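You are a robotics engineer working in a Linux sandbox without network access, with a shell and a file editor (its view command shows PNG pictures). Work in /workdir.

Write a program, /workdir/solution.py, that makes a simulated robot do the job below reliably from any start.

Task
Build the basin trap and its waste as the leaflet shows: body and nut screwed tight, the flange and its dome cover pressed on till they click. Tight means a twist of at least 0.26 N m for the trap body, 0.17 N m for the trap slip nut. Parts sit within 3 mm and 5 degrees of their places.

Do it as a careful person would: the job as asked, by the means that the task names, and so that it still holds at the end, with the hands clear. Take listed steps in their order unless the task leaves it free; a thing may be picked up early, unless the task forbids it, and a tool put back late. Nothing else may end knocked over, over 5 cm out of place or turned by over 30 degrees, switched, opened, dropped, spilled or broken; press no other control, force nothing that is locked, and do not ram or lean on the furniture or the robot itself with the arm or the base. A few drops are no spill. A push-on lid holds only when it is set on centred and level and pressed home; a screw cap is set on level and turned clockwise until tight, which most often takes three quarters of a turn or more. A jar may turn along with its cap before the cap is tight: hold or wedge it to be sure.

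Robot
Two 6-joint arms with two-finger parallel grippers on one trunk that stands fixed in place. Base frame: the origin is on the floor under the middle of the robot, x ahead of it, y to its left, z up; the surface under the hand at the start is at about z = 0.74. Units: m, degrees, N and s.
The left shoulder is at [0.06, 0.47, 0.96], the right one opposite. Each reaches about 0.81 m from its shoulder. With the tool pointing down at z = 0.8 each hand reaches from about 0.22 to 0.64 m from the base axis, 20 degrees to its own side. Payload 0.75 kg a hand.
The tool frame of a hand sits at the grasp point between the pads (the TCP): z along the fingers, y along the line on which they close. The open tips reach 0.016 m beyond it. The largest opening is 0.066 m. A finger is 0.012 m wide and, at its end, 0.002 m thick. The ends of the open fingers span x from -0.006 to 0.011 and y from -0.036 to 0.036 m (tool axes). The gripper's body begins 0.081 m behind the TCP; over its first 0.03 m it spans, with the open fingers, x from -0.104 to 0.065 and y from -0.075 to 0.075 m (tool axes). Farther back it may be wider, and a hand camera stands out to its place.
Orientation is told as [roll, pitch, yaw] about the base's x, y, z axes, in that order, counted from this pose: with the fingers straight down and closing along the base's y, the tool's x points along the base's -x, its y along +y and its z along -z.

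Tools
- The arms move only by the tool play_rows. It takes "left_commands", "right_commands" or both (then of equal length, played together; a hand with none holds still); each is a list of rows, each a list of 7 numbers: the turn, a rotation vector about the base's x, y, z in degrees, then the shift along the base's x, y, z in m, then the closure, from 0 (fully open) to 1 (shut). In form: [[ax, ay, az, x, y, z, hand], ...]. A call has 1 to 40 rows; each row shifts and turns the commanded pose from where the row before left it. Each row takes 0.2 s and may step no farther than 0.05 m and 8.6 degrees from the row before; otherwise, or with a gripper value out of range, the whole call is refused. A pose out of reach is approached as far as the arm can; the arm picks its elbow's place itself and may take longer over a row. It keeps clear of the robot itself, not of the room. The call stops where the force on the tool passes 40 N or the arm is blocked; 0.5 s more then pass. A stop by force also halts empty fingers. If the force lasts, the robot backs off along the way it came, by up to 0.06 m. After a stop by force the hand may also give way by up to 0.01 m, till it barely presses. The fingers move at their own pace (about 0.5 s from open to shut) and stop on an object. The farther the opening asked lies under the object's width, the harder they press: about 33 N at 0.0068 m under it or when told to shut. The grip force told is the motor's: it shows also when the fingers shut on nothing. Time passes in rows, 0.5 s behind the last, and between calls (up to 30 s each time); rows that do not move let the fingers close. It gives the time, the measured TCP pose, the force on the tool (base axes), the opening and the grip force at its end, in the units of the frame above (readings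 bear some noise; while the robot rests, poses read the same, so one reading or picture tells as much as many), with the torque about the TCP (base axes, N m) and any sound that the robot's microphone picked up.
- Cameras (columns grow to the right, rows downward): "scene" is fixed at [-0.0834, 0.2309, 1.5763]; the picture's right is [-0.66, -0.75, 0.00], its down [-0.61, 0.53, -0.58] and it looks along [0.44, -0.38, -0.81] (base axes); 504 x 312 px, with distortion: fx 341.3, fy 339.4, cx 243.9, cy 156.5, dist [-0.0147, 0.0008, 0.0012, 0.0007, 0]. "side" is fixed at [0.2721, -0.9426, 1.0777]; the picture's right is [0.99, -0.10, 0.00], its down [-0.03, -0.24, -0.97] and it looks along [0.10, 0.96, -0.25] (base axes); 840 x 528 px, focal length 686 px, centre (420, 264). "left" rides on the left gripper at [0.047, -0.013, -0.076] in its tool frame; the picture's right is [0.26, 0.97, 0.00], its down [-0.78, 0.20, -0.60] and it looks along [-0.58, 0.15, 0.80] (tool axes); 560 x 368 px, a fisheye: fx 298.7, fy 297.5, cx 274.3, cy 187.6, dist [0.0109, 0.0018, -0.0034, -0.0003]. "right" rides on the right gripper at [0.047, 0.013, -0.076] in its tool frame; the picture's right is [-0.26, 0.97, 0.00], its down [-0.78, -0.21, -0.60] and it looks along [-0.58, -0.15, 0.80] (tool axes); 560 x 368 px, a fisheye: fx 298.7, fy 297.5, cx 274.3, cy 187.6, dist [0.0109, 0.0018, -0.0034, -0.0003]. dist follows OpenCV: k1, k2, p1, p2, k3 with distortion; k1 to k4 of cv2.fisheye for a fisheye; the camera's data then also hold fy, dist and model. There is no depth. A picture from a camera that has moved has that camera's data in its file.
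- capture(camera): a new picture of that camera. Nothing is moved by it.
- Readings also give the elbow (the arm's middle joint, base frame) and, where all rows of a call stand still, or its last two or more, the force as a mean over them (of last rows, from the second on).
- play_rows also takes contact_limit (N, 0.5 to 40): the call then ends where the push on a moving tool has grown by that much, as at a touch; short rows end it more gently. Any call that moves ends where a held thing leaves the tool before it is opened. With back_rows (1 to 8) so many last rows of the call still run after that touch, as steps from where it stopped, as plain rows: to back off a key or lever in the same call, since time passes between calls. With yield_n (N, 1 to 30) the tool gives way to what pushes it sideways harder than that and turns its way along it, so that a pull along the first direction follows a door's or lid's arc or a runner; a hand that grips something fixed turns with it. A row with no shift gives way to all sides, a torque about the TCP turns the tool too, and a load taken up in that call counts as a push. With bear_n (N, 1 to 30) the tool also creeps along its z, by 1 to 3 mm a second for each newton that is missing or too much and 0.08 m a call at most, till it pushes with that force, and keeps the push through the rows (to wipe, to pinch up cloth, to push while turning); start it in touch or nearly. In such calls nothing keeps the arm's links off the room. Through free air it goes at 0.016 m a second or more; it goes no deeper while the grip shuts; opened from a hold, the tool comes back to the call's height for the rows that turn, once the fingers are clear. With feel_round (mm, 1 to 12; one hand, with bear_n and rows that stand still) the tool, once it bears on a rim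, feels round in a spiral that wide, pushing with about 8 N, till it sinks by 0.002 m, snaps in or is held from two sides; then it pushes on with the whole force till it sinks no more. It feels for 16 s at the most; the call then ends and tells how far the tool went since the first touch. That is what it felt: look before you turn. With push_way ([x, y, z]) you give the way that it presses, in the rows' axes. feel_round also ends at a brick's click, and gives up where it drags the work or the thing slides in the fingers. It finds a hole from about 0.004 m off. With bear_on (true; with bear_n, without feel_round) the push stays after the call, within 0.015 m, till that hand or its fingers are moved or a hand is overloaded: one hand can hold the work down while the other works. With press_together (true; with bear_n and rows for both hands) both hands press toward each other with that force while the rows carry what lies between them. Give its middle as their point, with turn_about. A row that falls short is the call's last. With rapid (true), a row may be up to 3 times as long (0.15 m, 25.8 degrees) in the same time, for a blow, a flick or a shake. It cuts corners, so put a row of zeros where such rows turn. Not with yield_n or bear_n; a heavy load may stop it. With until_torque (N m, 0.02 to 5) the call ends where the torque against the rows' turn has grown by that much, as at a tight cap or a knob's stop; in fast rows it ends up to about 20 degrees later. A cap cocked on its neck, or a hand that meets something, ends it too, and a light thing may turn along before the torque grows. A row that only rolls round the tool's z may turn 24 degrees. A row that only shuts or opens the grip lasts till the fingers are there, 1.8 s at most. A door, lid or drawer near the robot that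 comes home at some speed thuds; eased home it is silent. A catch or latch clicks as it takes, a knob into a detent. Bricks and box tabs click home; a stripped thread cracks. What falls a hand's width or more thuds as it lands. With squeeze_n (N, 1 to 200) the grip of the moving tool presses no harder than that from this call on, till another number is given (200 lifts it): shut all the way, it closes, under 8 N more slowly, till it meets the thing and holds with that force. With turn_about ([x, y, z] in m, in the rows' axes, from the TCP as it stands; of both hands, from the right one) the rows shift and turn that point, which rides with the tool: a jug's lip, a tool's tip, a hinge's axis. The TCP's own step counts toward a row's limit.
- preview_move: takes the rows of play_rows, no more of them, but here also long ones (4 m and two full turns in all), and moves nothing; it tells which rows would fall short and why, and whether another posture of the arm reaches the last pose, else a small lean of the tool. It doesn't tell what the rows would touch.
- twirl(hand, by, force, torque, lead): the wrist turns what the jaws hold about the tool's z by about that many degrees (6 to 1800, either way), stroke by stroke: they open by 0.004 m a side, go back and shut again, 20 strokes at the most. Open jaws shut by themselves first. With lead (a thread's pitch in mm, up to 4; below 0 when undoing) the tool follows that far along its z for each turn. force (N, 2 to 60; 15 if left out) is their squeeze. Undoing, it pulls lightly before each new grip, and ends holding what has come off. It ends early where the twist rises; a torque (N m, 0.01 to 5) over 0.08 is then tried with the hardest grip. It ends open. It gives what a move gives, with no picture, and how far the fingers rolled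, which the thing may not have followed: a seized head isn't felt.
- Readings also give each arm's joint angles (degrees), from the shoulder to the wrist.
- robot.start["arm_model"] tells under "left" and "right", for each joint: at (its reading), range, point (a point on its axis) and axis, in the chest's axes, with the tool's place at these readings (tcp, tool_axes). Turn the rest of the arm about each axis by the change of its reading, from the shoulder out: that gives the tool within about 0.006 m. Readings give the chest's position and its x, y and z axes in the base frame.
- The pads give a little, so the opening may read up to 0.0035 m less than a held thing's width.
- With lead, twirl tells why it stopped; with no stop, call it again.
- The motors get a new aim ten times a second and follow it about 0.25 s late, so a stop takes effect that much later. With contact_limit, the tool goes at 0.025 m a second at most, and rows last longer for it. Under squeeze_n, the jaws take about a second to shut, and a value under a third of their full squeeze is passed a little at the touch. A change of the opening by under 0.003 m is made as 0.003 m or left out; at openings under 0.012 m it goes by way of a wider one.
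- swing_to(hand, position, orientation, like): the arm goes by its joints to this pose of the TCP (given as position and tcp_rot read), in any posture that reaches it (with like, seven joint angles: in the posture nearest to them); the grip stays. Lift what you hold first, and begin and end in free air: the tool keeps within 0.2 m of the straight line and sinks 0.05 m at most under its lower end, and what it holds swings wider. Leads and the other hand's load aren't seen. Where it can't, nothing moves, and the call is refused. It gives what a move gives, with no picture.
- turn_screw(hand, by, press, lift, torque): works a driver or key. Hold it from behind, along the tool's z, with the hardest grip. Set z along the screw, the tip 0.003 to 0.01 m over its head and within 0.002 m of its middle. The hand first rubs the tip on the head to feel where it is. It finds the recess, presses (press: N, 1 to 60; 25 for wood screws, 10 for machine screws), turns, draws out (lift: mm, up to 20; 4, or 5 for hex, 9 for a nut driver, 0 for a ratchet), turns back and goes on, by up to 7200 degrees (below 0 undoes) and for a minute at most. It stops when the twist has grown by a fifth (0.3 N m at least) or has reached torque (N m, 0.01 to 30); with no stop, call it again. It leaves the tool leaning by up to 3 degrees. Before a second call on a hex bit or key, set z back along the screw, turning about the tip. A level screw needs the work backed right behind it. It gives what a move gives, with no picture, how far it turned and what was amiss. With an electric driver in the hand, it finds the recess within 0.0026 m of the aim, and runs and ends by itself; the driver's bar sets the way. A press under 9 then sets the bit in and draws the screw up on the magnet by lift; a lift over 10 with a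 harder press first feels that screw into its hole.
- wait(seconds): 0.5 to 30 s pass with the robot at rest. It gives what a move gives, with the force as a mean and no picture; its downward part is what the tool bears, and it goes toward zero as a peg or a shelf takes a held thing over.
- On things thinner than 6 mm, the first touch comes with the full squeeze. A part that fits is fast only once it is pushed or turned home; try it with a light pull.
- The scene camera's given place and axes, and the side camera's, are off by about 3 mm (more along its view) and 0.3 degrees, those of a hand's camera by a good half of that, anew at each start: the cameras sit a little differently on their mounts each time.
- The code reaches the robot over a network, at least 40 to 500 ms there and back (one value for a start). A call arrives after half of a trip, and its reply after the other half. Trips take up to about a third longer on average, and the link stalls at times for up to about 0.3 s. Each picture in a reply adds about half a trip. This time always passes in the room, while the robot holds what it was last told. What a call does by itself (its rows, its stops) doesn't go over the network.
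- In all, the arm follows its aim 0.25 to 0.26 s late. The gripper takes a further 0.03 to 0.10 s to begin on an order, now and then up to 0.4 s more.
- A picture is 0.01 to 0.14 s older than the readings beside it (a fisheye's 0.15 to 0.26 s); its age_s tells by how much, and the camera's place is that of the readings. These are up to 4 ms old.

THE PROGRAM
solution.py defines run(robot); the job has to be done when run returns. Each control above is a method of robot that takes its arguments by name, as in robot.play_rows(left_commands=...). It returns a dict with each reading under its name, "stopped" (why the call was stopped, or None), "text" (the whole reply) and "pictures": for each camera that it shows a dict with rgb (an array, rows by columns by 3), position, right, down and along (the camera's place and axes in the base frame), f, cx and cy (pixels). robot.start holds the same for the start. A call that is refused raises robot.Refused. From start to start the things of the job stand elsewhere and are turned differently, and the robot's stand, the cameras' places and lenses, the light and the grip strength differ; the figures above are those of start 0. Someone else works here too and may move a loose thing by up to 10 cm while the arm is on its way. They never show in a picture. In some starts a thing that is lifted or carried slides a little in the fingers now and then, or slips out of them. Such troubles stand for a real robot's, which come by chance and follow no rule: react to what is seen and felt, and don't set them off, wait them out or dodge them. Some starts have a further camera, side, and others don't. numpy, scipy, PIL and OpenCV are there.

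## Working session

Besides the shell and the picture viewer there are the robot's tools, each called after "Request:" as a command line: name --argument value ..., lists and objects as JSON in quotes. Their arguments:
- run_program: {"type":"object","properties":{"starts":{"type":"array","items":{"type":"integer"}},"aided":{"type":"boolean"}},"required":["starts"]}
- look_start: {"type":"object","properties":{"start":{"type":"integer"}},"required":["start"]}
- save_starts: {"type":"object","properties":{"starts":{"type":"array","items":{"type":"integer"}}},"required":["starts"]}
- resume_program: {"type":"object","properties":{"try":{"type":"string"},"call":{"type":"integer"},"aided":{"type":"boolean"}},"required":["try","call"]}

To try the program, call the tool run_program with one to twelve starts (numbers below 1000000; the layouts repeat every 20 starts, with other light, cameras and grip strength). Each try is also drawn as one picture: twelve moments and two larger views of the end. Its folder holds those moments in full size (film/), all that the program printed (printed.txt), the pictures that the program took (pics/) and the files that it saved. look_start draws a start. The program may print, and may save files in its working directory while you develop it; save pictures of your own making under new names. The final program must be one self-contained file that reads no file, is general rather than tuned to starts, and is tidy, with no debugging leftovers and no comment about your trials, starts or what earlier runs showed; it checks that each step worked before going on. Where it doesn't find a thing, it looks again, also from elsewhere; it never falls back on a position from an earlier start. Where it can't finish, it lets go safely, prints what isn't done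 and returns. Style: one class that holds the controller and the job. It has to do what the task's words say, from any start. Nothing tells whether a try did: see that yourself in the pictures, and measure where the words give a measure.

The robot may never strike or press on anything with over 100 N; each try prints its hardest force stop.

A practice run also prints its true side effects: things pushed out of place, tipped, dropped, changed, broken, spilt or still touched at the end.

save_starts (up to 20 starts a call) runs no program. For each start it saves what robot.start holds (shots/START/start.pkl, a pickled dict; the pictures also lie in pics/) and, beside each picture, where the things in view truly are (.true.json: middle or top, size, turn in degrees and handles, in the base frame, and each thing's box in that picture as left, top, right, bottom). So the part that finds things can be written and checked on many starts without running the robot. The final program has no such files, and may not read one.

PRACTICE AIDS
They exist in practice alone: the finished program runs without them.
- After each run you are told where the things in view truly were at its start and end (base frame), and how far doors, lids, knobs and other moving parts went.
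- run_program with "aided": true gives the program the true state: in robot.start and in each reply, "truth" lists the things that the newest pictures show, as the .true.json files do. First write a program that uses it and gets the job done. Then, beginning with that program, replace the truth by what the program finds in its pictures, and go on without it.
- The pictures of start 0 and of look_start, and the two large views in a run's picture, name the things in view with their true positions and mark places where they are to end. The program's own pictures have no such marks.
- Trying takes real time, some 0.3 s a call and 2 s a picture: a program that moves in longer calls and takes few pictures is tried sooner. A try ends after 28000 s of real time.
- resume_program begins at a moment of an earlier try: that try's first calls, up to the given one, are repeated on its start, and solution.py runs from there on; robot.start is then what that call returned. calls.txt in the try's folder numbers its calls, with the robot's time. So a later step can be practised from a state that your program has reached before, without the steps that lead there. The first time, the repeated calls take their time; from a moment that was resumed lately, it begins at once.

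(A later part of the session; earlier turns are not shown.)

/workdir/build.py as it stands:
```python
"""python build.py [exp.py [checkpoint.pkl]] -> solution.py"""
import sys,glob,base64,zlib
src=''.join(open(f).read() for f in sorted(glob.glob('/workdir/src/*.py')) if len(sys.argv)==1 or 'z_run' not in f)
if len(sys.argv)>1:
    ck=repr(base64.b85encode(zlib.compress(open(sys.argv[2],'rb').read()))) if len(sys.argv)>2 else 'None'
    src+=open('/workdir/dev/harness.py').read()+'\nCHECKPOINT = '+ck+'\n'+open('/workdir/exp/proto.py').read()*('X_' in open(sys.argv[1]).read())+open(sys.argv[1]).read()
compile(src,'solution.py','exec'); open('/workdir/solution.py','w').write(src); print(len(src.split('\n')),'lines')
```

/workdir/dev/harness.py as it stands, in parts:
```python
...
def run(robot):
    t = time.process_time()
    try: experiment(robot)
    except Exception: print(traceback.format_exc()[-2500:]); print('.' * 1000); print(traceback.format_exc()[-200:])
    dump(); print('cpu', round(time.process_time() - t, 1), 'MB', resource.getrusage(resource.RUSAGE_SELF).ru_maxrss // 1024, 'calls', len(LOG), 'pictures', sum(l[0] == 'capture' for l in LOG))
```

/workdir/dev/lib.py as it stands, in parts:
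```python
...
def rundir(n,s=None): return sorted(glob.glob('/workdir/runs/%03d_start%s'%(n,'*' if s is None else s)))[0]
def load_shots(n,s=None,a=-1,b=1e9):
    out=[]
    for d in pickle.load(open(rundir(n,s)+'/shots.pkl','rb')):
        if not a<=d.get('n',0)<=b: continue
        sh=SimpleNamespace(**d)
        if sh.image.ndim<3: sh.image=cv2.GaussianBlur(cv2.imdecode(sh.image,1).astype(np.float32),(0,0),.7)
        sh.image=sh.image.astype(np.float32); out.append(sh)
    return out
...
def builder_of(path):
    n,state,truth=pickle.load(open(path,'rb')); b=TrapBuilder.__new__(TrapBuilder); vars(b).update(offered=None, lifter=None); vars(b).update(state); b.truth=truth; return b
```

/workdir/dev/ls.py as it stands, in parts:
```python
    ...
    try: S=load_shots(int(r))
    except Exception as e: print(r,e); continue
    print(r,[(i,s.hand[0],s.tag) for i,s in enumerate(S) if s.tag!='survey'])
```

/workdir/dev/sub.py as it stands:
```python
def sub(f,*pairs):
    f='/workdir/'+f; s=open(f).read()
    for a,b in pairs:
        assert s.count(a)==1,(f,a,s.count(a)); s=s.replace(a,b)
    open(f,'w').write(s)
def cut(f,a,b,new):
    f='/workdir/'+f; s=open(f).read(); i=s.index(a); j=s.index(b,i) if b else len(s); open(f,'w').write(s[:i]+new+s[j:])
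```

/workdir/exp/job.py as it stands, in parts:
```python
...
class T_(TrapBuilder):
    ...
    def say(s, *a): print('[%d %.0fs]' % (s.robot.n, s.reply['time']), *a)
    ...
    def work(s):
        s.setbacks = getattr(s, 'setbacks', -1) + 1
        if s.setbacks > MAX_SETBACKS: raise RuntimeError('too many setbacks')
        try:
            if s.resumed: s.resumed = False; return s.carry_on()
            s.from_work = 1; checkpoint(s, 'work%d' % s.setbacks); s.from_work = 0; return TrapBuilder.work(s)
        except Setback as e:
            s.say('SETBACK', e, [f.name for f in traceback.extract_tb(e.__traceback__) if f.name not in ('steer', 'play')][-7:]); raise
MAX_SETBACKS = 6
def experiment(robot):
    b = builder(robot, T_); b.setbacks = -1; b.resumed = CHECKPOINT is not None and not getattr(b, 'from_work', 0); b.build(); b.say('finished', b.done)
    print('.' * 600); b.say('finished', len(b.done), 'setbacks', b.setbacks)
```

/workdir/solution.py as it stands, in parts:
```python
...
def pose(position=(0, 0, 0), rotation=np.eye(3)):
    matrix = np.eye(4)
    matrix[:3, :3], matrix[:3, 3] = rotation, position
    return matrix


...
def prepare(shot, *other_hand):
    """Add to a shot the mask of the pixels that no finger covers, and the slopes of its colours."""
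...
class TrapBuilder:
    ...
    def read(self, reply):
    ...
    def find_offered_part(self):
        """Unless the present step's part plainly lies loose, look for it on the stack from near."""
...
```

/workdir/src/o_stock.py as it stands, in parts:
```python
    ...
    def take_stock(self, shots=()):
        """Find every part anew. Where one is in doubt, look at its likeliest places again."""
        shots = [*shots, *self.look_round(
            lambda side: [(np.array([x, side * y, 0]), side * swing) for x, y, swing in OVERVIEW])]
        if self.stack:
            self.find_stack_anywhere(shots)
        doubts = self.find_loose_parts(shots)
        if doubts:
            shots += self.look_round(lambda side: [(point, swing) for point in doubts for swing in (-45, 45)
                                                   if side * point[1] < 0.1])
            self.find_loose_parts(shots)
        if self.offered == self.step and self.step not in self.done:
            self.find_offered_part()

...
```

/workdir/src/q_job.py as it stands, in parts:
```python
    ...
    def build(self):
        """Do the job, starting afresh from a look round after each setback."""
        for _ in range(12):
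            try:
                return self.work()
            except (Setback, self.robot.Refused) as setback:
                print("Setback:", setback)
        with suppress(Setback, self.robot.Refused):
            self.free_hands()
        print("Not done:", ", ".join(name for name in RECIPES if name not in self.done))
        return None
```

Request:
run_program --starts '[61,64,48,49,55,43,52,46]' --aided true

```text
start 61: the program ran to its end; ended at 148 s after 50 calls; force stops 0; side effects: none; picture: runs/040_start61/film.png
truly, at the start (base frame, m): trap bowl middle [0.326, 0.047, 0.773], turned -19.0 degrees; large trap seal middle [0.369, 0.145, 0.757], turned -90.0 degrees; trap inlet pipe middle [0.567, 0.005, 0.8], turned -14.0 degrees; trap cone washer middle [0.434, 0.235, 0.758], turned -90.0 degrees; trap slip ring middle [0.354, 0.235, 0.756], turned -90.0 degrees; hair catcher basket middle [0.501, 0.216, 0.767], turned 50.0 degrees; trap body middle [0.491, -0.09, 0.776], turned -16.0 degrees; trap slip nut middle [0.348, -0.146, 0.76], turned 142.0 degrees; basin waste flange middle [0.477, -0.297, 0.764], turned -13.0 degrees; waste dome cover middle [0.333, -0.278, 0.752], turned -24.0 degrees; teal work board middle [0.444, 0.01, 0.753], turned -90.0 degrees
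truly, at the end (base frame, m): trap bowl middle [0.326, 0.047, 0.773], turned -19.0 degrees; large trap seal middle [0.369, 0.145, 0.757], turned -90.0 degrees; trap inlet pipe middle [0.567, 0.005, 0.8], turned -14.0 degrees; trap cone washer middle [0.434, 0.235, 0.758], turned -90.0 degrees; trap slip ring middle [0.354, 0.235, 0.756], turned -90.0 degrees; hair catcher basket middle [0.501, 0.216, 0.767], turned 50.0 degrees; trap body middle [0.491, -0.09, 0.776], turned -16.0 degrees; trap slip nut middle [0.348, -0.146, 0.76], turned 142.0 degrees; basin waste flange middle [0.477, -0.297, 0.764], turned -13.0 degrees; waste dome cover middle [0.333, -0.278, 0.752], turned -24.0 degrees
tion.py", line 2025, in run
    try: experiment(robot)
         ~~~~~~~~~~^^^^^^^
  File "solution.py", line 2286, in experiment
    b = builder(robot, T_); b.setbacks = -1; b.resumed = CHECKPOINT is not None and not getattr(b, 'from_work', 0); b.build(); b.say('finished', b.done)
                                                                                                                    ~~~~~~~^^
  File "solution.py", line 1959, in build
    return self.work()
           ~~~~~~~~~^^
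  File "solution.py", line 2261, in work
    s.from_work = 1; checkpoint(s, 'work%d' % s.setbacks); s.from_work = 0; return TrapBuilder.work(s)
                                                                                   ~~~~~~~~~~~~~~~~^^^
  File "solution.py", line 1941, in work
    self.take_stock(shots)
    ~~~~~~~~~~~~~~~^^^^^^^
  File "solution.py", line 2183, in take_stock
    TrapBuilder.take_stock(s, *a)
    ~~~~~~~~~~~~~~~~~~~~~~^^^^^^^
  File "solution.py", line 1327, in take_stock
    self.find_offered_part()
    ~~~~~~~~~~~~~~~~~~~~~~^^
  File "solution.py", line 1331, in find_offered_part
    loose, seat = self.parts.get(self.step), RECIPES[self.step].seat
                                             ~~~~~~~^^^^^^^^^^^
KeyError: None

........................................................................................................................................................................................................................................................................................................................................................................................................................................................................................................................................................................................................................................................................................................................................................................................................................................................................................................................................................................................................................................
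File "solution.py", line 1331, in find_offered_part
    loose, seat = self.parts.get(self.step), RECIPES[self.step].seat
                                             ~~~~~~~^^^^^^^^^^^
KeyError: None

cpu 28.6 MB 428 calls 51 pictures 22

start 64: the program ran to its end; ended at 128 s after 50 calls; force stops 0; side effects: none; picture: runs/040_start64/film.png
truly, at the start (base frame, m): trap bowl middle [0.435, -0.005, 0.773], turned 169.0 degrees; large trap seal middle [0.375, 0.194, 0.757], turned -91.0 degrees; trap inlet pipe middle [0.526, 0.186, 0.8], turned -90.0 degrees; trap cone washer middle [0.441, 0.294, 0.758], turned -91.0 degrees; trap slip ring middle [0.361, 0.295, 0.756], turned -91.0 degrees; hair catcher basket middle [0.586, 0.221, 0.767], turned 56.0 degrees; trap body middle [0.542, -0.08, 0.789], turned -91.0 degrees; trap slip nut middle [0.358, 0.027, 0.76], turned -11.0 degrees; basin waste flange middle [0.459, -0.237, 0.764], turned -168.0 degrees; waste dome cover middle [0.349, -0.185, 0.755], turned 176.0 degrees; teal work board middle [0.448, 0.069, 0.753], turned -91.0 degrees
truly, at the end (base frame, m): trap bowl middle [0.435, -0.005, 0.773], turned 169.0 degrees; large trap seal middle [0.375, 0.194, 0.757], turned -91.0 degrees; trap inlet pipe middle [0.526, 0.186, 0.8], turned -90.0 degrees; trap cone washer middle [0.441, 0.294, 0.758], turned -91.0 degrees; trap slip ring middle [0.361, 0.295, 0.756], turned -91.0 degrees; hair catcher basket middle [0.586, 0.221, 0.767], turned 56.0 degrees; trap body middle [0.542, -0.08, 0.789], turned -91.0 degrees; trap slip nut middle [0.358, 0.027, 0.76], turned -11.0 degrees; basin waste flange middle [0.459, -0.237, 0.764], turned -168.0 degrees; waste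 dome cover middle [0.349, -0.185, 0.755], turned 176.0 degrees
tion.py", line 2025, in run
    try: experiment(robot)
         ~~~~~~~~~~^^^^^^^
  File "solution.py", line 2286, in experiment
    b = builder(robot, T_); b.setbacks = -1; b.resumed = CHECKPOINT is not None and not getattr(b, 'from_work', 0); b.build(); b.say('finished', b.done)
                                                                                                                    ~~~~~~~^^
  File "solution.py", line 1959, in build
    return self.work()
           ~~~~~~~~~^^
  File "solution.py", line 2261, in work
    s.from_work = 1; checkpoint(s, 'work%d' % s.setbacks); s.from_work = 0; return TrapBuilder.work(s)
                                                                                   ~~~~~~~~~~~~~~~~^^^
  File "solution.py", line 1941, in work
    self.take_stock(shots)
    ~~~~~~~~~~~~~~~^^^^^^^
  File "solution.py", line 2183, in take_stock
    TrapBuilder.take_stock(s, *a)
    ~~~~~~~~~~~~~~~~~~~~~~^^^^^^^
  File "solution.py", line 1327, in take_stock
    self.find_offered_part()
    ~~~~~~~~~~~~~~~~~~~~~~^^
  File "solution.py", line 1331, in find_offered_part
    loose, seat = self.parts.get(self.step), RECIPES[self.step].seat
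                                             ~~~~~~~^^^^^^^^^^^
KeyError: None

........................................................................................................................................................................................................................................................................................................................................................................................................................................................................................................................................................................................................................................................................................................................................................................................................................................................................................................................................................................................................................................
File "solution.py", line 1331, in find_offered_part
    loose, seat = self.parts.get(self.step), RECIPES[self.step].seat
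                                             ~~~~~~~^^^^^^^^^^^
KeyError: None

cpu 28.0 MB 429 calls 51 pictures 22

start 48: the program ran to its end; ended at 128 s after 50 calls; force stops 0; side effects: none; picture: runs/040_start48/film.png
truly, at the start (base frame, m): trap bowl middle [0.311, 0.003, 0.773], turned 151.0 degrees; large trap seal middle [0.319, 0.095, 0.757], turned -90.0 degrees; trap inlet pipe middle [0.474, 0.271, 0.792], turned 159.0 degrees; trap cone washer middle [0.384, 0.185, 0.758], turned -90.0 degrees; trap slip ring middle [0.304, 0.185, 0.756], turned -90.0 degrees; hair catcher basket middle [0.53, 0.241, 0.762], turned -37.0 degrees; trap body middle [0.497, -0.046, 0.775], turned -50.0 degrees; trap slip nut middle [0.251, -0.13, 0.76], turned -180.0 degrees; basin waste flange middle [0.467, -0.304, 0.771], turned 171.0 degrees; waste dome cover middle [0.329, -0.292, 0.755], turned 175.0 degrees; teal work board middle [0.394, -0.04, 0.753], turned -90.0 degrees; basin trap leaflet middle [0.709, 0.017, 0.873], turned -88.0 degrees
truly, at the end (base frame, m): trap bowl middle [0.311, 0.003, 0.773], turned 151.0 degrees; large trap seal middle [0.319, 0.095, 0.757], turned -90.0 degrees; trap inlet pipe middle [0.474, 0.271, 0.792], turned 159.0 degrees; trap cone washer middle [0.384, 0.185, 0.758], turned -90.0 degrees; trap slip ring middle [0.304, 0.185, 0.756], turned -90.0 degrees; hair catcher basket middle [0.53, 0.241, 0.762], turned -37.0 degrees; trap body middle [0.497, -0.046, 0.775], turned -50.0 degrees; trap slip nut middle [0.251, -0.13, 0.76], turned -180.0 degrees; basin waste flange middle [0.467, -0.304, 0.771], turned 171.0 degrees; waste dome cover middle [0.329, -0.292, 0.755], turned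 175.0 degrees
tion.py", line 2025, in run
    try: experiment(robot)
         ~~~~~~~~~~^^^^^^^
  File "solution.py", line 2286, in experiment
    b = builder(robot, T_); b.setbacks = -1; b.resumed = CHECKPOINT is not None and not getattr(b, 'from_work', 0); b.build(); b.say('finished', b.done)
                                                                                                                    ~~~~~~~^^
  File "solution.py", line 1959, in build
    return self.work()
           ~~~~~~~~~^^
  File "solution.py", line 2261, in work
    s.from_work = 1; checkpoint(s, 'work%d' % s.setbacks); s.from_work = 0; return TrapBuilder.work(s)
                                                                                   ~~~~~~~~~~~~~~~~^^^
  File "solution.py", line 1941, in work
    self.take_stock(shots)
    ~~~~~~~~~~~~~~~^^^^^^^
  File "solution.py", line 2183, in take_stock
    TrapBuilder.take_stock(s, *a)
    ~~~~~~~~~~~~~~~~~~~~~~^^^^^^^
  File "solution.py", line 1327, in take_stock
    self.find_offered_part()
    ~~~~~~~~~~~~~~~~~~~~~~^^
  File "solution.py", line 1331, in find_offered_part
    loose, seat = self.parts.get(self.step), RECIPES[self.step].seat
                                             ~~~~~~~^^^^^^^^^^^
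KeyError: None

........................................................................................................................................................................................................................................................................................................................................................................................................................................................................................................................................................................................................................................................................................................................................................................................................................................................................................................................................................................................................................................
File "solution.py", line 1331, in find_offered_part
    loose, seat = self.parts.get(self.step), RECIPES[self.step].seat
                                             ~~~~~~~^^^^^^^^^^^
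KeyError: None

cpu 30.7 MB 430 calls 51 pictures 22

start 49: the program ran to its end; ended at 124 s after 50 calls; force stops 0; side effects: none; picture: runs/040_start49/film.png
truly, at the start (base frame, m): trap bowl middle [0.414, -0.083, 0.773], turned 151.0 degrees; large trap seal middle [0.347, 0.092, 0.757], turned -87.0 degrees; trap inlet pipe middle [0.63, 0.261, 0.755], turned 114.0 degrees; trap cone washer middle [0.406, 0.191, 0.758], turned -87.0 degrees; trap slip ring middle [0.327, 0.186, 0.756], turned -87.0 degrees; hair catcher basket middle [0.54, 0.047, 0.767], turned -60.0 degrees; trap body middle [0.502, -0.187, 0.776], turned 15.0 degrees; trap slip nut middle [0.308, -0.268, 0.76], turned -61.0 degrees; basin waste flange middle [0.56, -0.271, 0.771], turned 14.0 degrees; waste dome cover middle [0.439, -0.302, 0.755], turned -2.0 degrees; teal work board middle [0.429, -0.033, 0.753], turned -87.0 degrees
truly, at the end (base frame, m): trap bowl middle [0.414, -0.083, 0.773], turned 151.0 degrees; large trap seal middle [0.347, 0.092, 0.757], turned -87.0 degrees; trap inlet pipe middle [0.63, 0.261, 0.755], turned 114.0 degrees; trap cone washer middle [0.406, 0.191, 0.758], turned -87.0 degrees; trap slip ring middle [0.327, 0.186, 0.756], turned -87.0 degrees; hair catcher basket middle [0.54, 0.047, 0.767], turned -60.0 degrees; trap body middle [0.502, -0.187, 0.776], turned 15.0 degrees; trap slip nut middle [0.308, -0.268, 0.76], turned -61.0 degrees; basin waste flange middle [0.56, -0.271, 0.771], turned 14.0 degrees; waste dome cover middle [0.439, -0.302, 0.755], turned -2.0 degrees
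tion.py", line 2025, in run
    try: experiment(robot)
         ~~~~~~~~~~^^^^^^^
  File "solution.py", line 2286, in experiment
    b = builder(robot, T_); b.setbacks = -1; b.resumed = CHECKPOINT is not None and not getattr(b, 'from_work', 0); b.build(); b.say('finished', b.done)
                                                                                                                    ~~~~~~~^^
  File "solution.py", line 1959, in build
    return self.work()
           ~~~~~~~~~^^
  File "solution.py", line 2261, in work
    s.from_work = 1; checkpoint(s, 'work%d' % s.setbacks); s.from_work = 0; return TrapBuilder.work(s)
                                                                                   ~~~~~~~~~~~~~~~~^^^
  File "solution.py", line 1941, in work
    self.take_stock(shots)
    ~~~~~~~~~~~~~~~^^^^^^^
  File "solution.py", line 2183, in take_stock
    TrapBuilder.take_stock(s, *a)
    ~~~~~~~~~~~~~~~~~~~~~~^^^^^^^
  File "solution.py", line 1327, in take_stock
    self.find_offered_part()
    ~~~~~~~~~~~~~~~~~~~~~~^^
  File "solution.py", line 1331, in find_offered_part
    loose, seat = self.parts.get(self.step), RECIPES[self.step].seat
                                             ~~~~~~~^^^^^^^^^^^
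KeyError: None

........................................................................................................................................................................................................................................................................................................................................................................................................................................................................................................................................................................................................................................................................................................................................................................................................................................................................................................................................................................................................................................
File "solution.py", line 1331, in find_offered_part
    loose, seat = self.parts.get(self.step), RECIPES[self.step].seat
                                             ~~~~~~~^^^^^^^^^^^
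KeyError: None

cpu 30.5 MB 429 calls 51 pictures 22

start 55: the program ran to its end; ended at 131 s after 50 calls; force stops 0; side effects: none; picture: runs/040_start55/film.png
truly, at the start (base frame, m): trap bowl middle [0.314, -0.099, 0.773], turned -38.0 degrees; large trap seal middle [0.369, 0.045, 0.757], turned -90.0 degrees; trap inlet pipe middle [0.566, -0.146, 0.8], turned -22.0 degrees; trap cone washer middle [0.434, 0.135, 0.758], turned -90.0 degrees; trap slip ring middle [0.354, 0.135, 0.756], turned -90.0 degrees; hair catcher basket middle [0.501, 0.234, 0.759], turned -43.0 degrees; trap body middle [0.532, -0.036, 0.774], turned 133.0 degrees; trap slip nut middle [0.337, -0.205, 0.76], turned 69.0 degrees; basin waste flange middle [0.399, -0.376, 0.767], turned -25.0 degrees; waste dome cover middle [0.312, -0.286, 0.755], turned -175.0 degrees; teal work board middle [0.444, -0.09, 0.753], turned -90.0 degrees; basin trap leaflet middle [0.754, -0.054, 0.873], turned -95.0 degrees
truly, at the end (base frame, m): trap bowl middle [0.314, -0.099, 0.773], turned -38.0 degrees; large trap seal middle [0.369, 0.045, 0.757], turned -90.0 degrees; trap inlet pipe middle [0.566, -0.146, 0.8], turned -22.0 degrees; trap cone washer middle [0.434, 0.135, 0.758], turned -90.0 degrees; trap slip ring middle [0.354, 0.135, 0.756], turned -90.0 degrees; hair catcher basket middle [0.501, 0.234, 0.759], turned -43.0 degrees; trap body middle [0.532, -0.036, 0.774], turned 133.0 degrees; trap slip nut middle [0.337, -0.205, 0.76], turned 69.0 degrees; basin waste flange middle [0.399, -0.376, 0.767], turned -25.0 degrees; waste dome cover middle [0.312, -0.286, 0.755], turned -175.0 degrees
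tion.py", line 2025, in run
    try: experiment(robot)
         ~~~~~~~~~~^^^^^^^
  File "solution.py", line 2286, in experiment
    b = builder(robot, T_); b.setbacks = -1; b.resumed = CHECKPOINT is not None and not getattr(b, 'from_work', 0); b.build(); b.say('finished', b.done)
                                                                                                                    ~~~~~~~^^
  File "solution.py", line 1959, in build
    return self.work()
           ~~~~~~~~~^^
  File "solution.py", line 2261, in work
    s.from_work = 1; checkpoint(s, 'work%d' % s.setbacks); s.from_work = 0; return TrapBuilder.work(s)
                                                                                   ~~~~~~~~~~~~~~~~^^^
  File "solution.py", line 1941, in work
    self.take_stock(shots)
    ~~~~~~~~~~~~~~~^^^^^^^
  File "solution.py", line 2183, in take_stock
    TrapBuilder.take_stock(s, *a)
    ~~~~~~~~~~~~~~~~~~~~~~^^^^^^^
  File "solution.py", line 1327, in take_stock
    self.find_offered_part()
    ~~~~~~~~~~~~~~~~~~~~~~^^
  File "solution.py", line 1331, in find_offered_part
    loose, seat = self.parts.get(self.step), RECIPES[self.step].seat
                                             ~~~~~~~^^^^^^^^^^^
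KeyError: None

........................................................................................................................................................................................................................................................................................................................................................................................................................................................................................................................................................................................................................................................................................................................................................................................................................................................................................................................................................................................................................................
File "solution.py", line 1331, in find_offered_part
    loose, seat = self.parts.get(self.step), RECIPES[self.step].seat
                                             ~~~~~~~^^^^^^^^^^^
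KeyError: None

cpu 30.0 MB 429 calls 51 pictures 22

start 43: the program ran to its end; ended at 141 s after 50 calls; force stops 0; side effects: none; picture: runs/040_start43/film.png
truly, at the start (base frame, m): trap bowl middle [0.341, 0.045, 0.773], turned -42.0 degrees; large trap seal middle [0.369, 0.146, 0.757], turned -90.0 degrees; trap inlet pipe middle [0.591, 0.234, 0.8], turned -78.0 degrees; trap cone washer middle [0.434, 0.235, 0.758], turned -90.0 degrees; trap slip ring middle [0.354, 0.235, 0.756], turned -90.0 degrees; hair catcher basket middle [0.541, 0.073, 0.767], turned -92.0 degrees; trap body middle [0.498, -0.111, 0.776], turned -23.0 degrees; trap slip nut middle [0.316, -0.092, 0.76], turned -13.0 degrees; basin waste flange middle [0.395, -0.176, 0.771], turned 36.0 degrees; waste dome cover middle [0.369, -0.266, 0.753], turned -75.0 degrees; teal work board middle [0.444, 0.01, 0.753], turned -90.0 degrees; basin trap leaflet middle [0.719, -0.032, 0.873], turned -90.0 degrees
truly, at the end (base frame, m): trap bowl middle [0.341, 0.045, 0.773], turned -42.0 degrees; large trap seal middle [0.369, 0.146, 0.757], turned -90.0 degrees; trap inlet pipe middle [0.591, 0.234, 0.8], turned -78.0 degrees; trap cone washer middle [0.434, 0.235, 0.758], turned -90.0 degrees; trap slip ring middle [0.354, 0.235, 0.756], turned -90.0 degrees; hair catcher basket middle [0.541, 0.073, 0.767], turned -92.0 degrees; trap body middle [0.498, -0.111, 0.776], turned -23.0 degrees; trap slip nut middle [0.316, -0.092, 0.76], turned -13.0 degrees; basin waste flange middle [0.395, -0.176, 0.771], turned 36.0 degrees; waste dome cover middle [0.369, -0.266, 0.753], turned -75.0 degrees
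tion.py", line 2025, in run
    try: experiment(robot)
         ~~~~~~~~~~^^^^^^^
  File "solution.py", line 2286, in experiment
    b = builder(robot, T_); b.setbacks = -1; b.resumed = CHECKPOINT is not None and not getattr(b, 'from_work', 0); b.build(); b.say('finished', b.done)
                                                                                                                    ~~~~~~~^^
  File "solution.py", line 1959, in build
    return self.work()
           ~~~~~~~~~^^
  File "solution.py", line 2261, in work
    s.from_work = 1; checkpoint(s, 'work%d' % s.setbacks); s.from_work = 0; return TrapBuilder.work(s)
                                                                                   ~~~~~~~~~~~~~~~~^^^
  File "solution.py", line 1941, in work
    self.take_stock(shots)
    ~~~~~~~~~~~~~~~^^^^^^^
  File "solution.py", line 2183, in take_stock
    TrapBuilder.take_stock(s, *a)
    ~~~~~~~~~~~~~~~~~~~~~~^^^^^^^
  File "solution.py", line 1327, in take_stock
    self.find_offered_part()
    ~~~~~~~~~~~~~~~~~~~~~~^^
  File "solution.py", line 1331, in find_offered_part
    loose, seat = self.parts.get(self.step), RECIPES[self.step].seat
                                             ~~~~~~~^^^^^^^^^^^
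KeyError: None

........................................................................................................................................................................................................................................................................................................................................................................................................................................................................................................................................................................................................................................................................................................................................................................................................................................................................................................................................................................................................................................
File "solution.py", line 1331, in find_offered_part
    loose, seat = self.parts.get(self.step), RECIPES[self.step].seat
                                             ~~~~~~~^^^^^^^^^^^
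KeyError: None

cpu 29.1 MB 429 calls 51 pictures 22

start 52: the program ran to its end; ended at 132 s after 50 calls; force stops 0; side effects: none; picture: runs/040_start52/film.png
truly, at the start (base frame, m): trap bowl middle [0.33, -0.096, 0.773], turned -105.0 degrees; large trap seal middle [0.319, -0.005, 0.757], turned -90.0 degrees; trap inlet pipe middle [0.445, 0.173, 0.792], turned -24.0 degrees; trap cone washer middle [0.384, 0.085, 0.758], turned -90.0 degrees; trap slip ring middle [0.304, 0.085, 0.756], turned -90.0 degrees; hair catcher basket middle [0.45, 0.062, 0.767], turned 89.0 degrees; trap body middle [0.501, -0.077, 0.774], turned -123.0 degrees; trap slip nut middle [0.29, -0.191, 0.76], turned 142.0 degrees; basin waste flange middle [0.29, -0.454, 0.763], turned -67.0 degrees; waste dome cover middle [0.492, -0.423, 0.752], turned 85.0 degrees; teal work board middle [0.394, -0.14, 0.753], turned -90.0 degrees; basin trap leaflet middle [0.695, -0.205, 0.873], turned -92.0 degrees
truly, at the end (base frame, m): trap bowl middle [0.33, -0.096, 0.773], turned -105.0 degrees; large trap seal middle [0.319, -0.005, 0.757], turned -90.0 degrees; trap inlet pipe middle [0.445, 0.173, 0.792], turned -24.0 degrees; trap cone washer middle [0.384, 0.085, 0.758], turned -90.0 degrees; trap slip ring middle [0.304, 0.085, 0.756], turned -90.0 degrees; hair catcher basket middle [0.45, 0.062, 0.767], turned 89.0 degrees; trap body middle [0.501, -0.077, 0.774], turned -123.0 degrees; trap slip nut middle [0.29, -0.191, 0.76], turned 142.0 degrees; basin waste flange middle [0.29, -0.454, 0.763], turned -67.0 degrees; waste dome cover middle [0.492, -0.423, 0.752], turned 85.0 degrees
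tion.py", line 2025, in run
    try: experiment(robot)
         ~~~~~~~~~~^^^^^^^
  File "solution.py", line 2286, in experiment
    b = builder(robot, T_); b.setbacks = -1; b.resumed = CHECKPOINT is not None and not getattr(b, 'from_work', 0); b.build(); b.say('finished', b.done)
                                                                                                                    ~~~~~~~^^
  File "solution.py", line 1959, in build
    return self.work()
           ~~~~~~~~~^^
  File "solution.py", line 2261, in work
    s.from_work = 1; checkpoint(s, 'work%d' % s.setbacks); s.from_work = 0; return TrapBuilder.work(s)
                                                                                   ~~~~~~~~~~~~~~~~^^^
  File "solution.py", line 1941, in work
    self.take_stock(shots)
    ~~~~~~~~~~~~~~~^^^^^^^
  File "solution.py", line 2183, in take_stock
    TrapBuilder.take_stock(s, *a)
    ~~~~~~~~~~~~~~~~~~~~~~^^^^^^^
  File "solution.py", line 1327, in take_stock
    self.find_offered_part()
    ~~~~~~~~~~~~~~~~~~~~~~^^
  File "solution.py", line 1331, in find_offered_part
    loose, seat = self.parts.get(self.step), RECIPES[self.step].seat
                                             ~~~~~~~^^^^^^^^^^^
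KeyError: None

........................................................................................................................................................................................................................................................................................................................................................................................................................................................................................................................................................................................................................................................................................................................................................................................................................................................................................................................................................................................................................................
File "solution.py", line 1331, in find_offered_part
    loose, seat = self.parts.get(self.step), RECIPES[self.step].seat
                                             ~~~~~~~^^^^^^^^^^^
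KeyError: None

cpu 30.8 MB 428 calls 51 pictures 22

start 46: the program ran to its end; ended at 135 s after 50 calls; force stops 0; side effects: none; picture: runs/040_start46/film.png
truly, at the start (base frame, m): trap bowl middle [0.378, -0.152, 0.773], turned 179.0 degrees; large trap seal middle [0.397, 0.094, 0.757], turned -88.0 degrees; trap inlet pipe middle [0.558, 0.22, 0.8], turned -107.0 degrees; trap cone washer middle [0.459, 0.185, 0.758], turned -88.0 degrees; trap slip ring middle [0.379, 0.183, 0.756], turned -88.0 degrees; hair catcher basket middle [0.619, 0.159, 0.767], turned 38.0 degrees; trap body middle [0.55, -0.1, 0.774], turned 39.0 degrees; trap slip nut middle [0.354, -0.074, 0.76], turned -60.0 degrees; basin waste flange middle [0.507, -0.211, 0.771], turned 133.0 degrees; waste dome cover middle [0.403, -0.284, 0.755], turned -173.0 degrees; teal work board middle [0.476, -0.039, 0.753], turned -88.0 degrees
truly, at the end (base frame, m): trap bowl middle [0.378, -0.152, 0.773], turned 179.0 degrees; large trap seal middle [0.397, 0.094, 0.757], turned -88.0 degrees; trap inlet pipe middle [0.558, 0.22, 0.8], turned -107.0 degrees; trap cone washer middle [0.459, 0.185, 0.758], turned -88.0 degrees; trap slip ring middle [0.379, 0.183, 0.756], turned -88.0 degrees; hair catcher basket middle [0.619, 0.159, 0.767], turned 38.0 degrees; trap body middle [0.55, -0.1, 0.774], turned 39.0 degrees; trap slip nut middle [0.354, -0.074, 0.76], turned -60.0 degrees; basin waste flange middle [0.507, -0.211, 0.771], turned 133.0 degrees; waste dome cover middle [0.403, -0.284, 0.755], turned -173.0 degrees
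tion.py", line 2025, in run
    try: experiment(robot)
         ~~~~~~~~~~^^^^^^^
  File "solution.py", line 2286, in experiment
    b = builder(robot, T_); b.setbacks = -1; b.resumed = CHECKPOINT is not None and not getattr(b, 'from_work', 0); b.build(); b.say('finished', b.done)
                                                                                                                    ~~~~~~~^^
  File "solution.py", line 1959, in build
    return self.work()
           ~~~~~~~~~^^
  File "solution.py", line 2261, in work
    s.from_work = 1; checkpoint(s, 'work%d' % s.setbacks); s.from_work = 0; return TrapBuilder.work(s)
                                                                                   ~~~~~~~~~~~~~~~~^^^
  File "solution.py", line 1941, in work
    self.take_stock(shots)
    ~~~~~~~~~~~~~~~^^^^^^^
  File "solution.py", line 2183, in take_stock
    TrapBuilder.take_stock(s, *a)
    ~~~~~~~~~~~~~~~~~~~~~~^^^^^^^
  File "solution.py", line 1327, in take_stock
    self.find_offered_part()
    ~~~~~~~~~~~~~~~~~~~~~~^^
  File "solution.py", line 1331, in find_offered_part
    loose, seat = self.parts.get(self.step), RECIPES[self.step].seat
                                             ~~~~~~~^^^^^^^^^^^
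KeyError: None

........................................................................................................................................................................................................................................................................................................................................................................................................................................................................................................................................................................................................................................................................................................................................................................................................................................................................................................................................................................................................................................
File "solution.py", line 1331, in find_offered_part
    loose, seat = self.parts.get(self.step), RECIPES[self.step].seat
                                             ~~~~~~~^^^^^^^^^^^
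KeyError: None

cpu 30.0 MB 428 calls 51 pictures 22
```

```bash
cd /workdir && cat > /tmp/e.py <<'E'
exec(open('/workdir/dev/sub.py').read())
sub('src/o_stock.py',("if self.offered == self.step and self.step not in self.done:","if self.offered and self.offered not in self.done:"))
E
python /tmp/e.py && grep -n "offered" src/*.py && python build.py && (python -m pyflakes solution.py 2>&1 | head); ls dev exp; grep -n "stock \|doubts" runs/040_start*/printed.txt | cut -c1-200 | head -30
```

```text
src/m_motion.py:27:        self.leaflet = self.site = self.step = self.offered = self.lifter = None
src/o_stock.py:36:        if self.offered and self.offered not in self.done:
src/o_stock.py:37:            self.find_offered_part()
src/o_stock.py:39:    def find_offered_part(self):
src/q_job.py:60:        self.offered = part.name
1970 lines
python3.13: No module named pyflakes
dev:
base0.py
br.py
calls.py
cam0.py
col.py
det0.py
det1.py
det2.py
det3.py
det4.py
det5.py
det6.py
det7.py
div.py
fit0.py
fit1.py
fric.py
fric2.py
harness.py
k2.py
kin0.py
layouts.py
lib.py
loc0.py
lp.py
ls.py
ly.py
meas.py
plot.py
pp.py
prof.py
rows.py
s1.py
s2.py
s3.py
s4.py
shape.py
show.py
slack.py
stiff.py
sub.py
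surv.py
t_cal.py
tq.py
v1.py
view.py
zoom.py

exp:
e1.py
e10.py
e2.py
e3.py
e4.py
e5.py
e6.py
e7.py
e8.py
e9.py
job.py
job2.py
proto.py
t1.py
runs/040_start43/printed.txt:2:[50 141s] doubts [] found 10
runs/040_start46/printed.txt:2:[50 134s] doubts [] found 10
runs/040_start48/printed.txt:2:[50 128s] doubts [] found 10
runs/040_start49/printed.txt:2:[50 124s] doubts [] found 10
runs/040_start52/printed.txt:2:[50 132s] doubts [] found 10
runs/040_start55/printed.txt:2:[50 131s] doubts [] found 10
runs/040_start61/printed.txt:2:[50 148s] doubts [] found 10
runs/040_start64/printed.txt:2:[50 128s] doubts [] found 10
```

```bash
cd /workdir && cat > dev/smoke.py <<'E'
exec(open('/workdir/dev/lib.py').read())
# find_offered_part on stored shots: part on the stack / part not on the stack
for ck,step,a,c in (('07_pipe','pipe',560,600),('08_washer','washer',520,720),('14_basket','basket',1000,1200)):
    b=builder_of(rundir(38,45)+'/ck_%s.pkl'%ck); b.step=b.offered=step
    sh=[s for s in load_shots(38,45,a-60,c) if s.tag==step]
    for s in sh: prepare(s)
    print(step,[(s.n,s.hand) for s in sh])
    for use in (sh[-2:],):
        b=builder_of(rundir(38,45)+'/ck_%s.pkl'%ck); b.step=b.offered=step
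        it=iter(use); b.view=lambda *a:[next(it)]; b.park=lambda arm:None
        b.parts[step].worth=0.1
        b.find_offered_part(); print('  ->',[p.name for p in b.stack],b.parts[step].pose[:3,3]*1e3)
E
python dev/smoke.py; python - <<'E'
import ast,builtins
src=open('/workdir/solution.py').read(); tree=ast.parse(src)
defined=set(dir(builtins))
for n in ast.walk(tree):
    if isinstance(n,(ast.FunctionDef,ast.ClassDef)): defined.add(n.name)
    if isinstance(n,ast.Name) and isinstance(n.ctx,ast.Store): defined.add(n.id)
    if isinstance(n,ast.arg): defined.add(n.arg)
    if isinstance(n,ast.alias): defined.add(n.asname or n.name)
    if isinstance(n,ast.ExceptHandler) and n.name: defined.add(n.name)
used={n.id for n in ast.walk(tree) if isinstance(n,ast.Name) and isinstance(n.ctx,ast.Load)}
print('undefined',used-defined)
attrs={n.attr for n in ast.walk(tree) if isinstance(n,ast.Attribute)}
top=[n.name for n in tree.body if isinstance(n,ast.FunctionDef)]+[t.id for n in tree.body if isinstance(n,ast.Assign) for tt in n.targets for t in ast.walk(tt) if isinstance(t,ast.Name)]
print('unused',[t for t in top if t not in used])
cls=[n for n in tree.body if isinstance(n,ast.ClassDef) and n.name=='TrapBuilder'][0]
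meth={n.name for n in cls.body if isinstance(n,ast.FunctionDef)}
print('unused methods',meth-attrs)
selfa=[n for n in ast.walk(cls) if isinstance(n,ast.Attribute) and isinstance(n.value,ast.Name) and n.value.id=='self']
print('unknown self',{n.attr for n in selfa if isinstance(n.ctx,ast.Load)}-meth-{n.attr for n in selfa if isinstance(n.ctx,ast.Store)})
E
```

```text
pipe [(526, 'left'), (529, 'left'), (536, 'left'), (539, 'right'), (540, 'left'), (541, 'right'), (544, 'left'), (545, 'right'), (560, 'left'), (561, 'right'), (566, 'left'), (568, 'right')]
  -> ['bowl', 'seal', 'body', 'pipe'] [-110.97  -82.14   66.46]
washer [(573, 'left'), (576, 'left'), (585, 'left'), (588, 'right'), (589, 'left'), (590, 'right'), (593, 'left'), (594, 'right'), (597, 'left'), (598, 'right'), (603, 'left'), (605, 'right')]
  -> ['bowl', 'seal', 'body', 'pipe', 'washer'] [-109.78  -82.34  123.12]
basket [(1016, 'left'), (1019, 'left'), (1026, 'left'), (1029, 'right'), (1030, 'left'), (1031, 'right'), (1034, 'left'), (1035, 'right'), (1046, 'left'), (1047, 'right'), (1052, 'left'), (1054, 'right')]
  -> ['bowl', 'seal', 'body', 'pipe', 'washer', 'ring', 'nut', 'flange', 'basket'] [-111.04  -83.15  177.98]
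undefined set()
unused ['run']
unused methods {'__init__'}
unknown self set()
```

```bash
cd /workdir && cat > /tmp/e.py <<'E'
exec(open('/workdir/dev/sub.py').read())
sub('src/q_job.py',('''        """Do the job, starting afresh from a look round after each setback."""''','''        """Do the job, starting afresh from a look round after each setback, refused call or failed fit."""'''),
 ("except (Setback, self.robot.Refused) as setback:","except Exception as setback:"),
 ("with suppress(Setback, self.robot.Refused):","with suppress(Exception):"))
for f in ('exp/job.py','exp/job2.py'):
    sub(f,("raise RuntimeError('too many setbacks')","raise KeyboardInterrupt('too many setbacks')"),
     ("        except Setback as e:\n            s.say('SETBACK', e,","        except Exception as e:\n            if not isinstance(e, Setback): print('ERROR', traceback.format_exc()[-1500:])\n            s.say('SETBACK', e,"))
sub('dev/harness.py',("except Exception: print(traceback.format_exc()[-2500:]); print('.' * 1000); print(traceback.format_exc()[-200:])","except (Exception, KeyboardInterrupt): print(traceback.format_exc()[-1500:]); print(' ' * 1900); print(traceback.format_exc()[-100:])"))
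for f in ('exp/job.py','exp/job2.py'): sub(f,("print('.' * 600)","print(' ' * 2000)"))
E
python /tmp/e.py && python build.py exp/job2.py
```

```text
2289 lines
```

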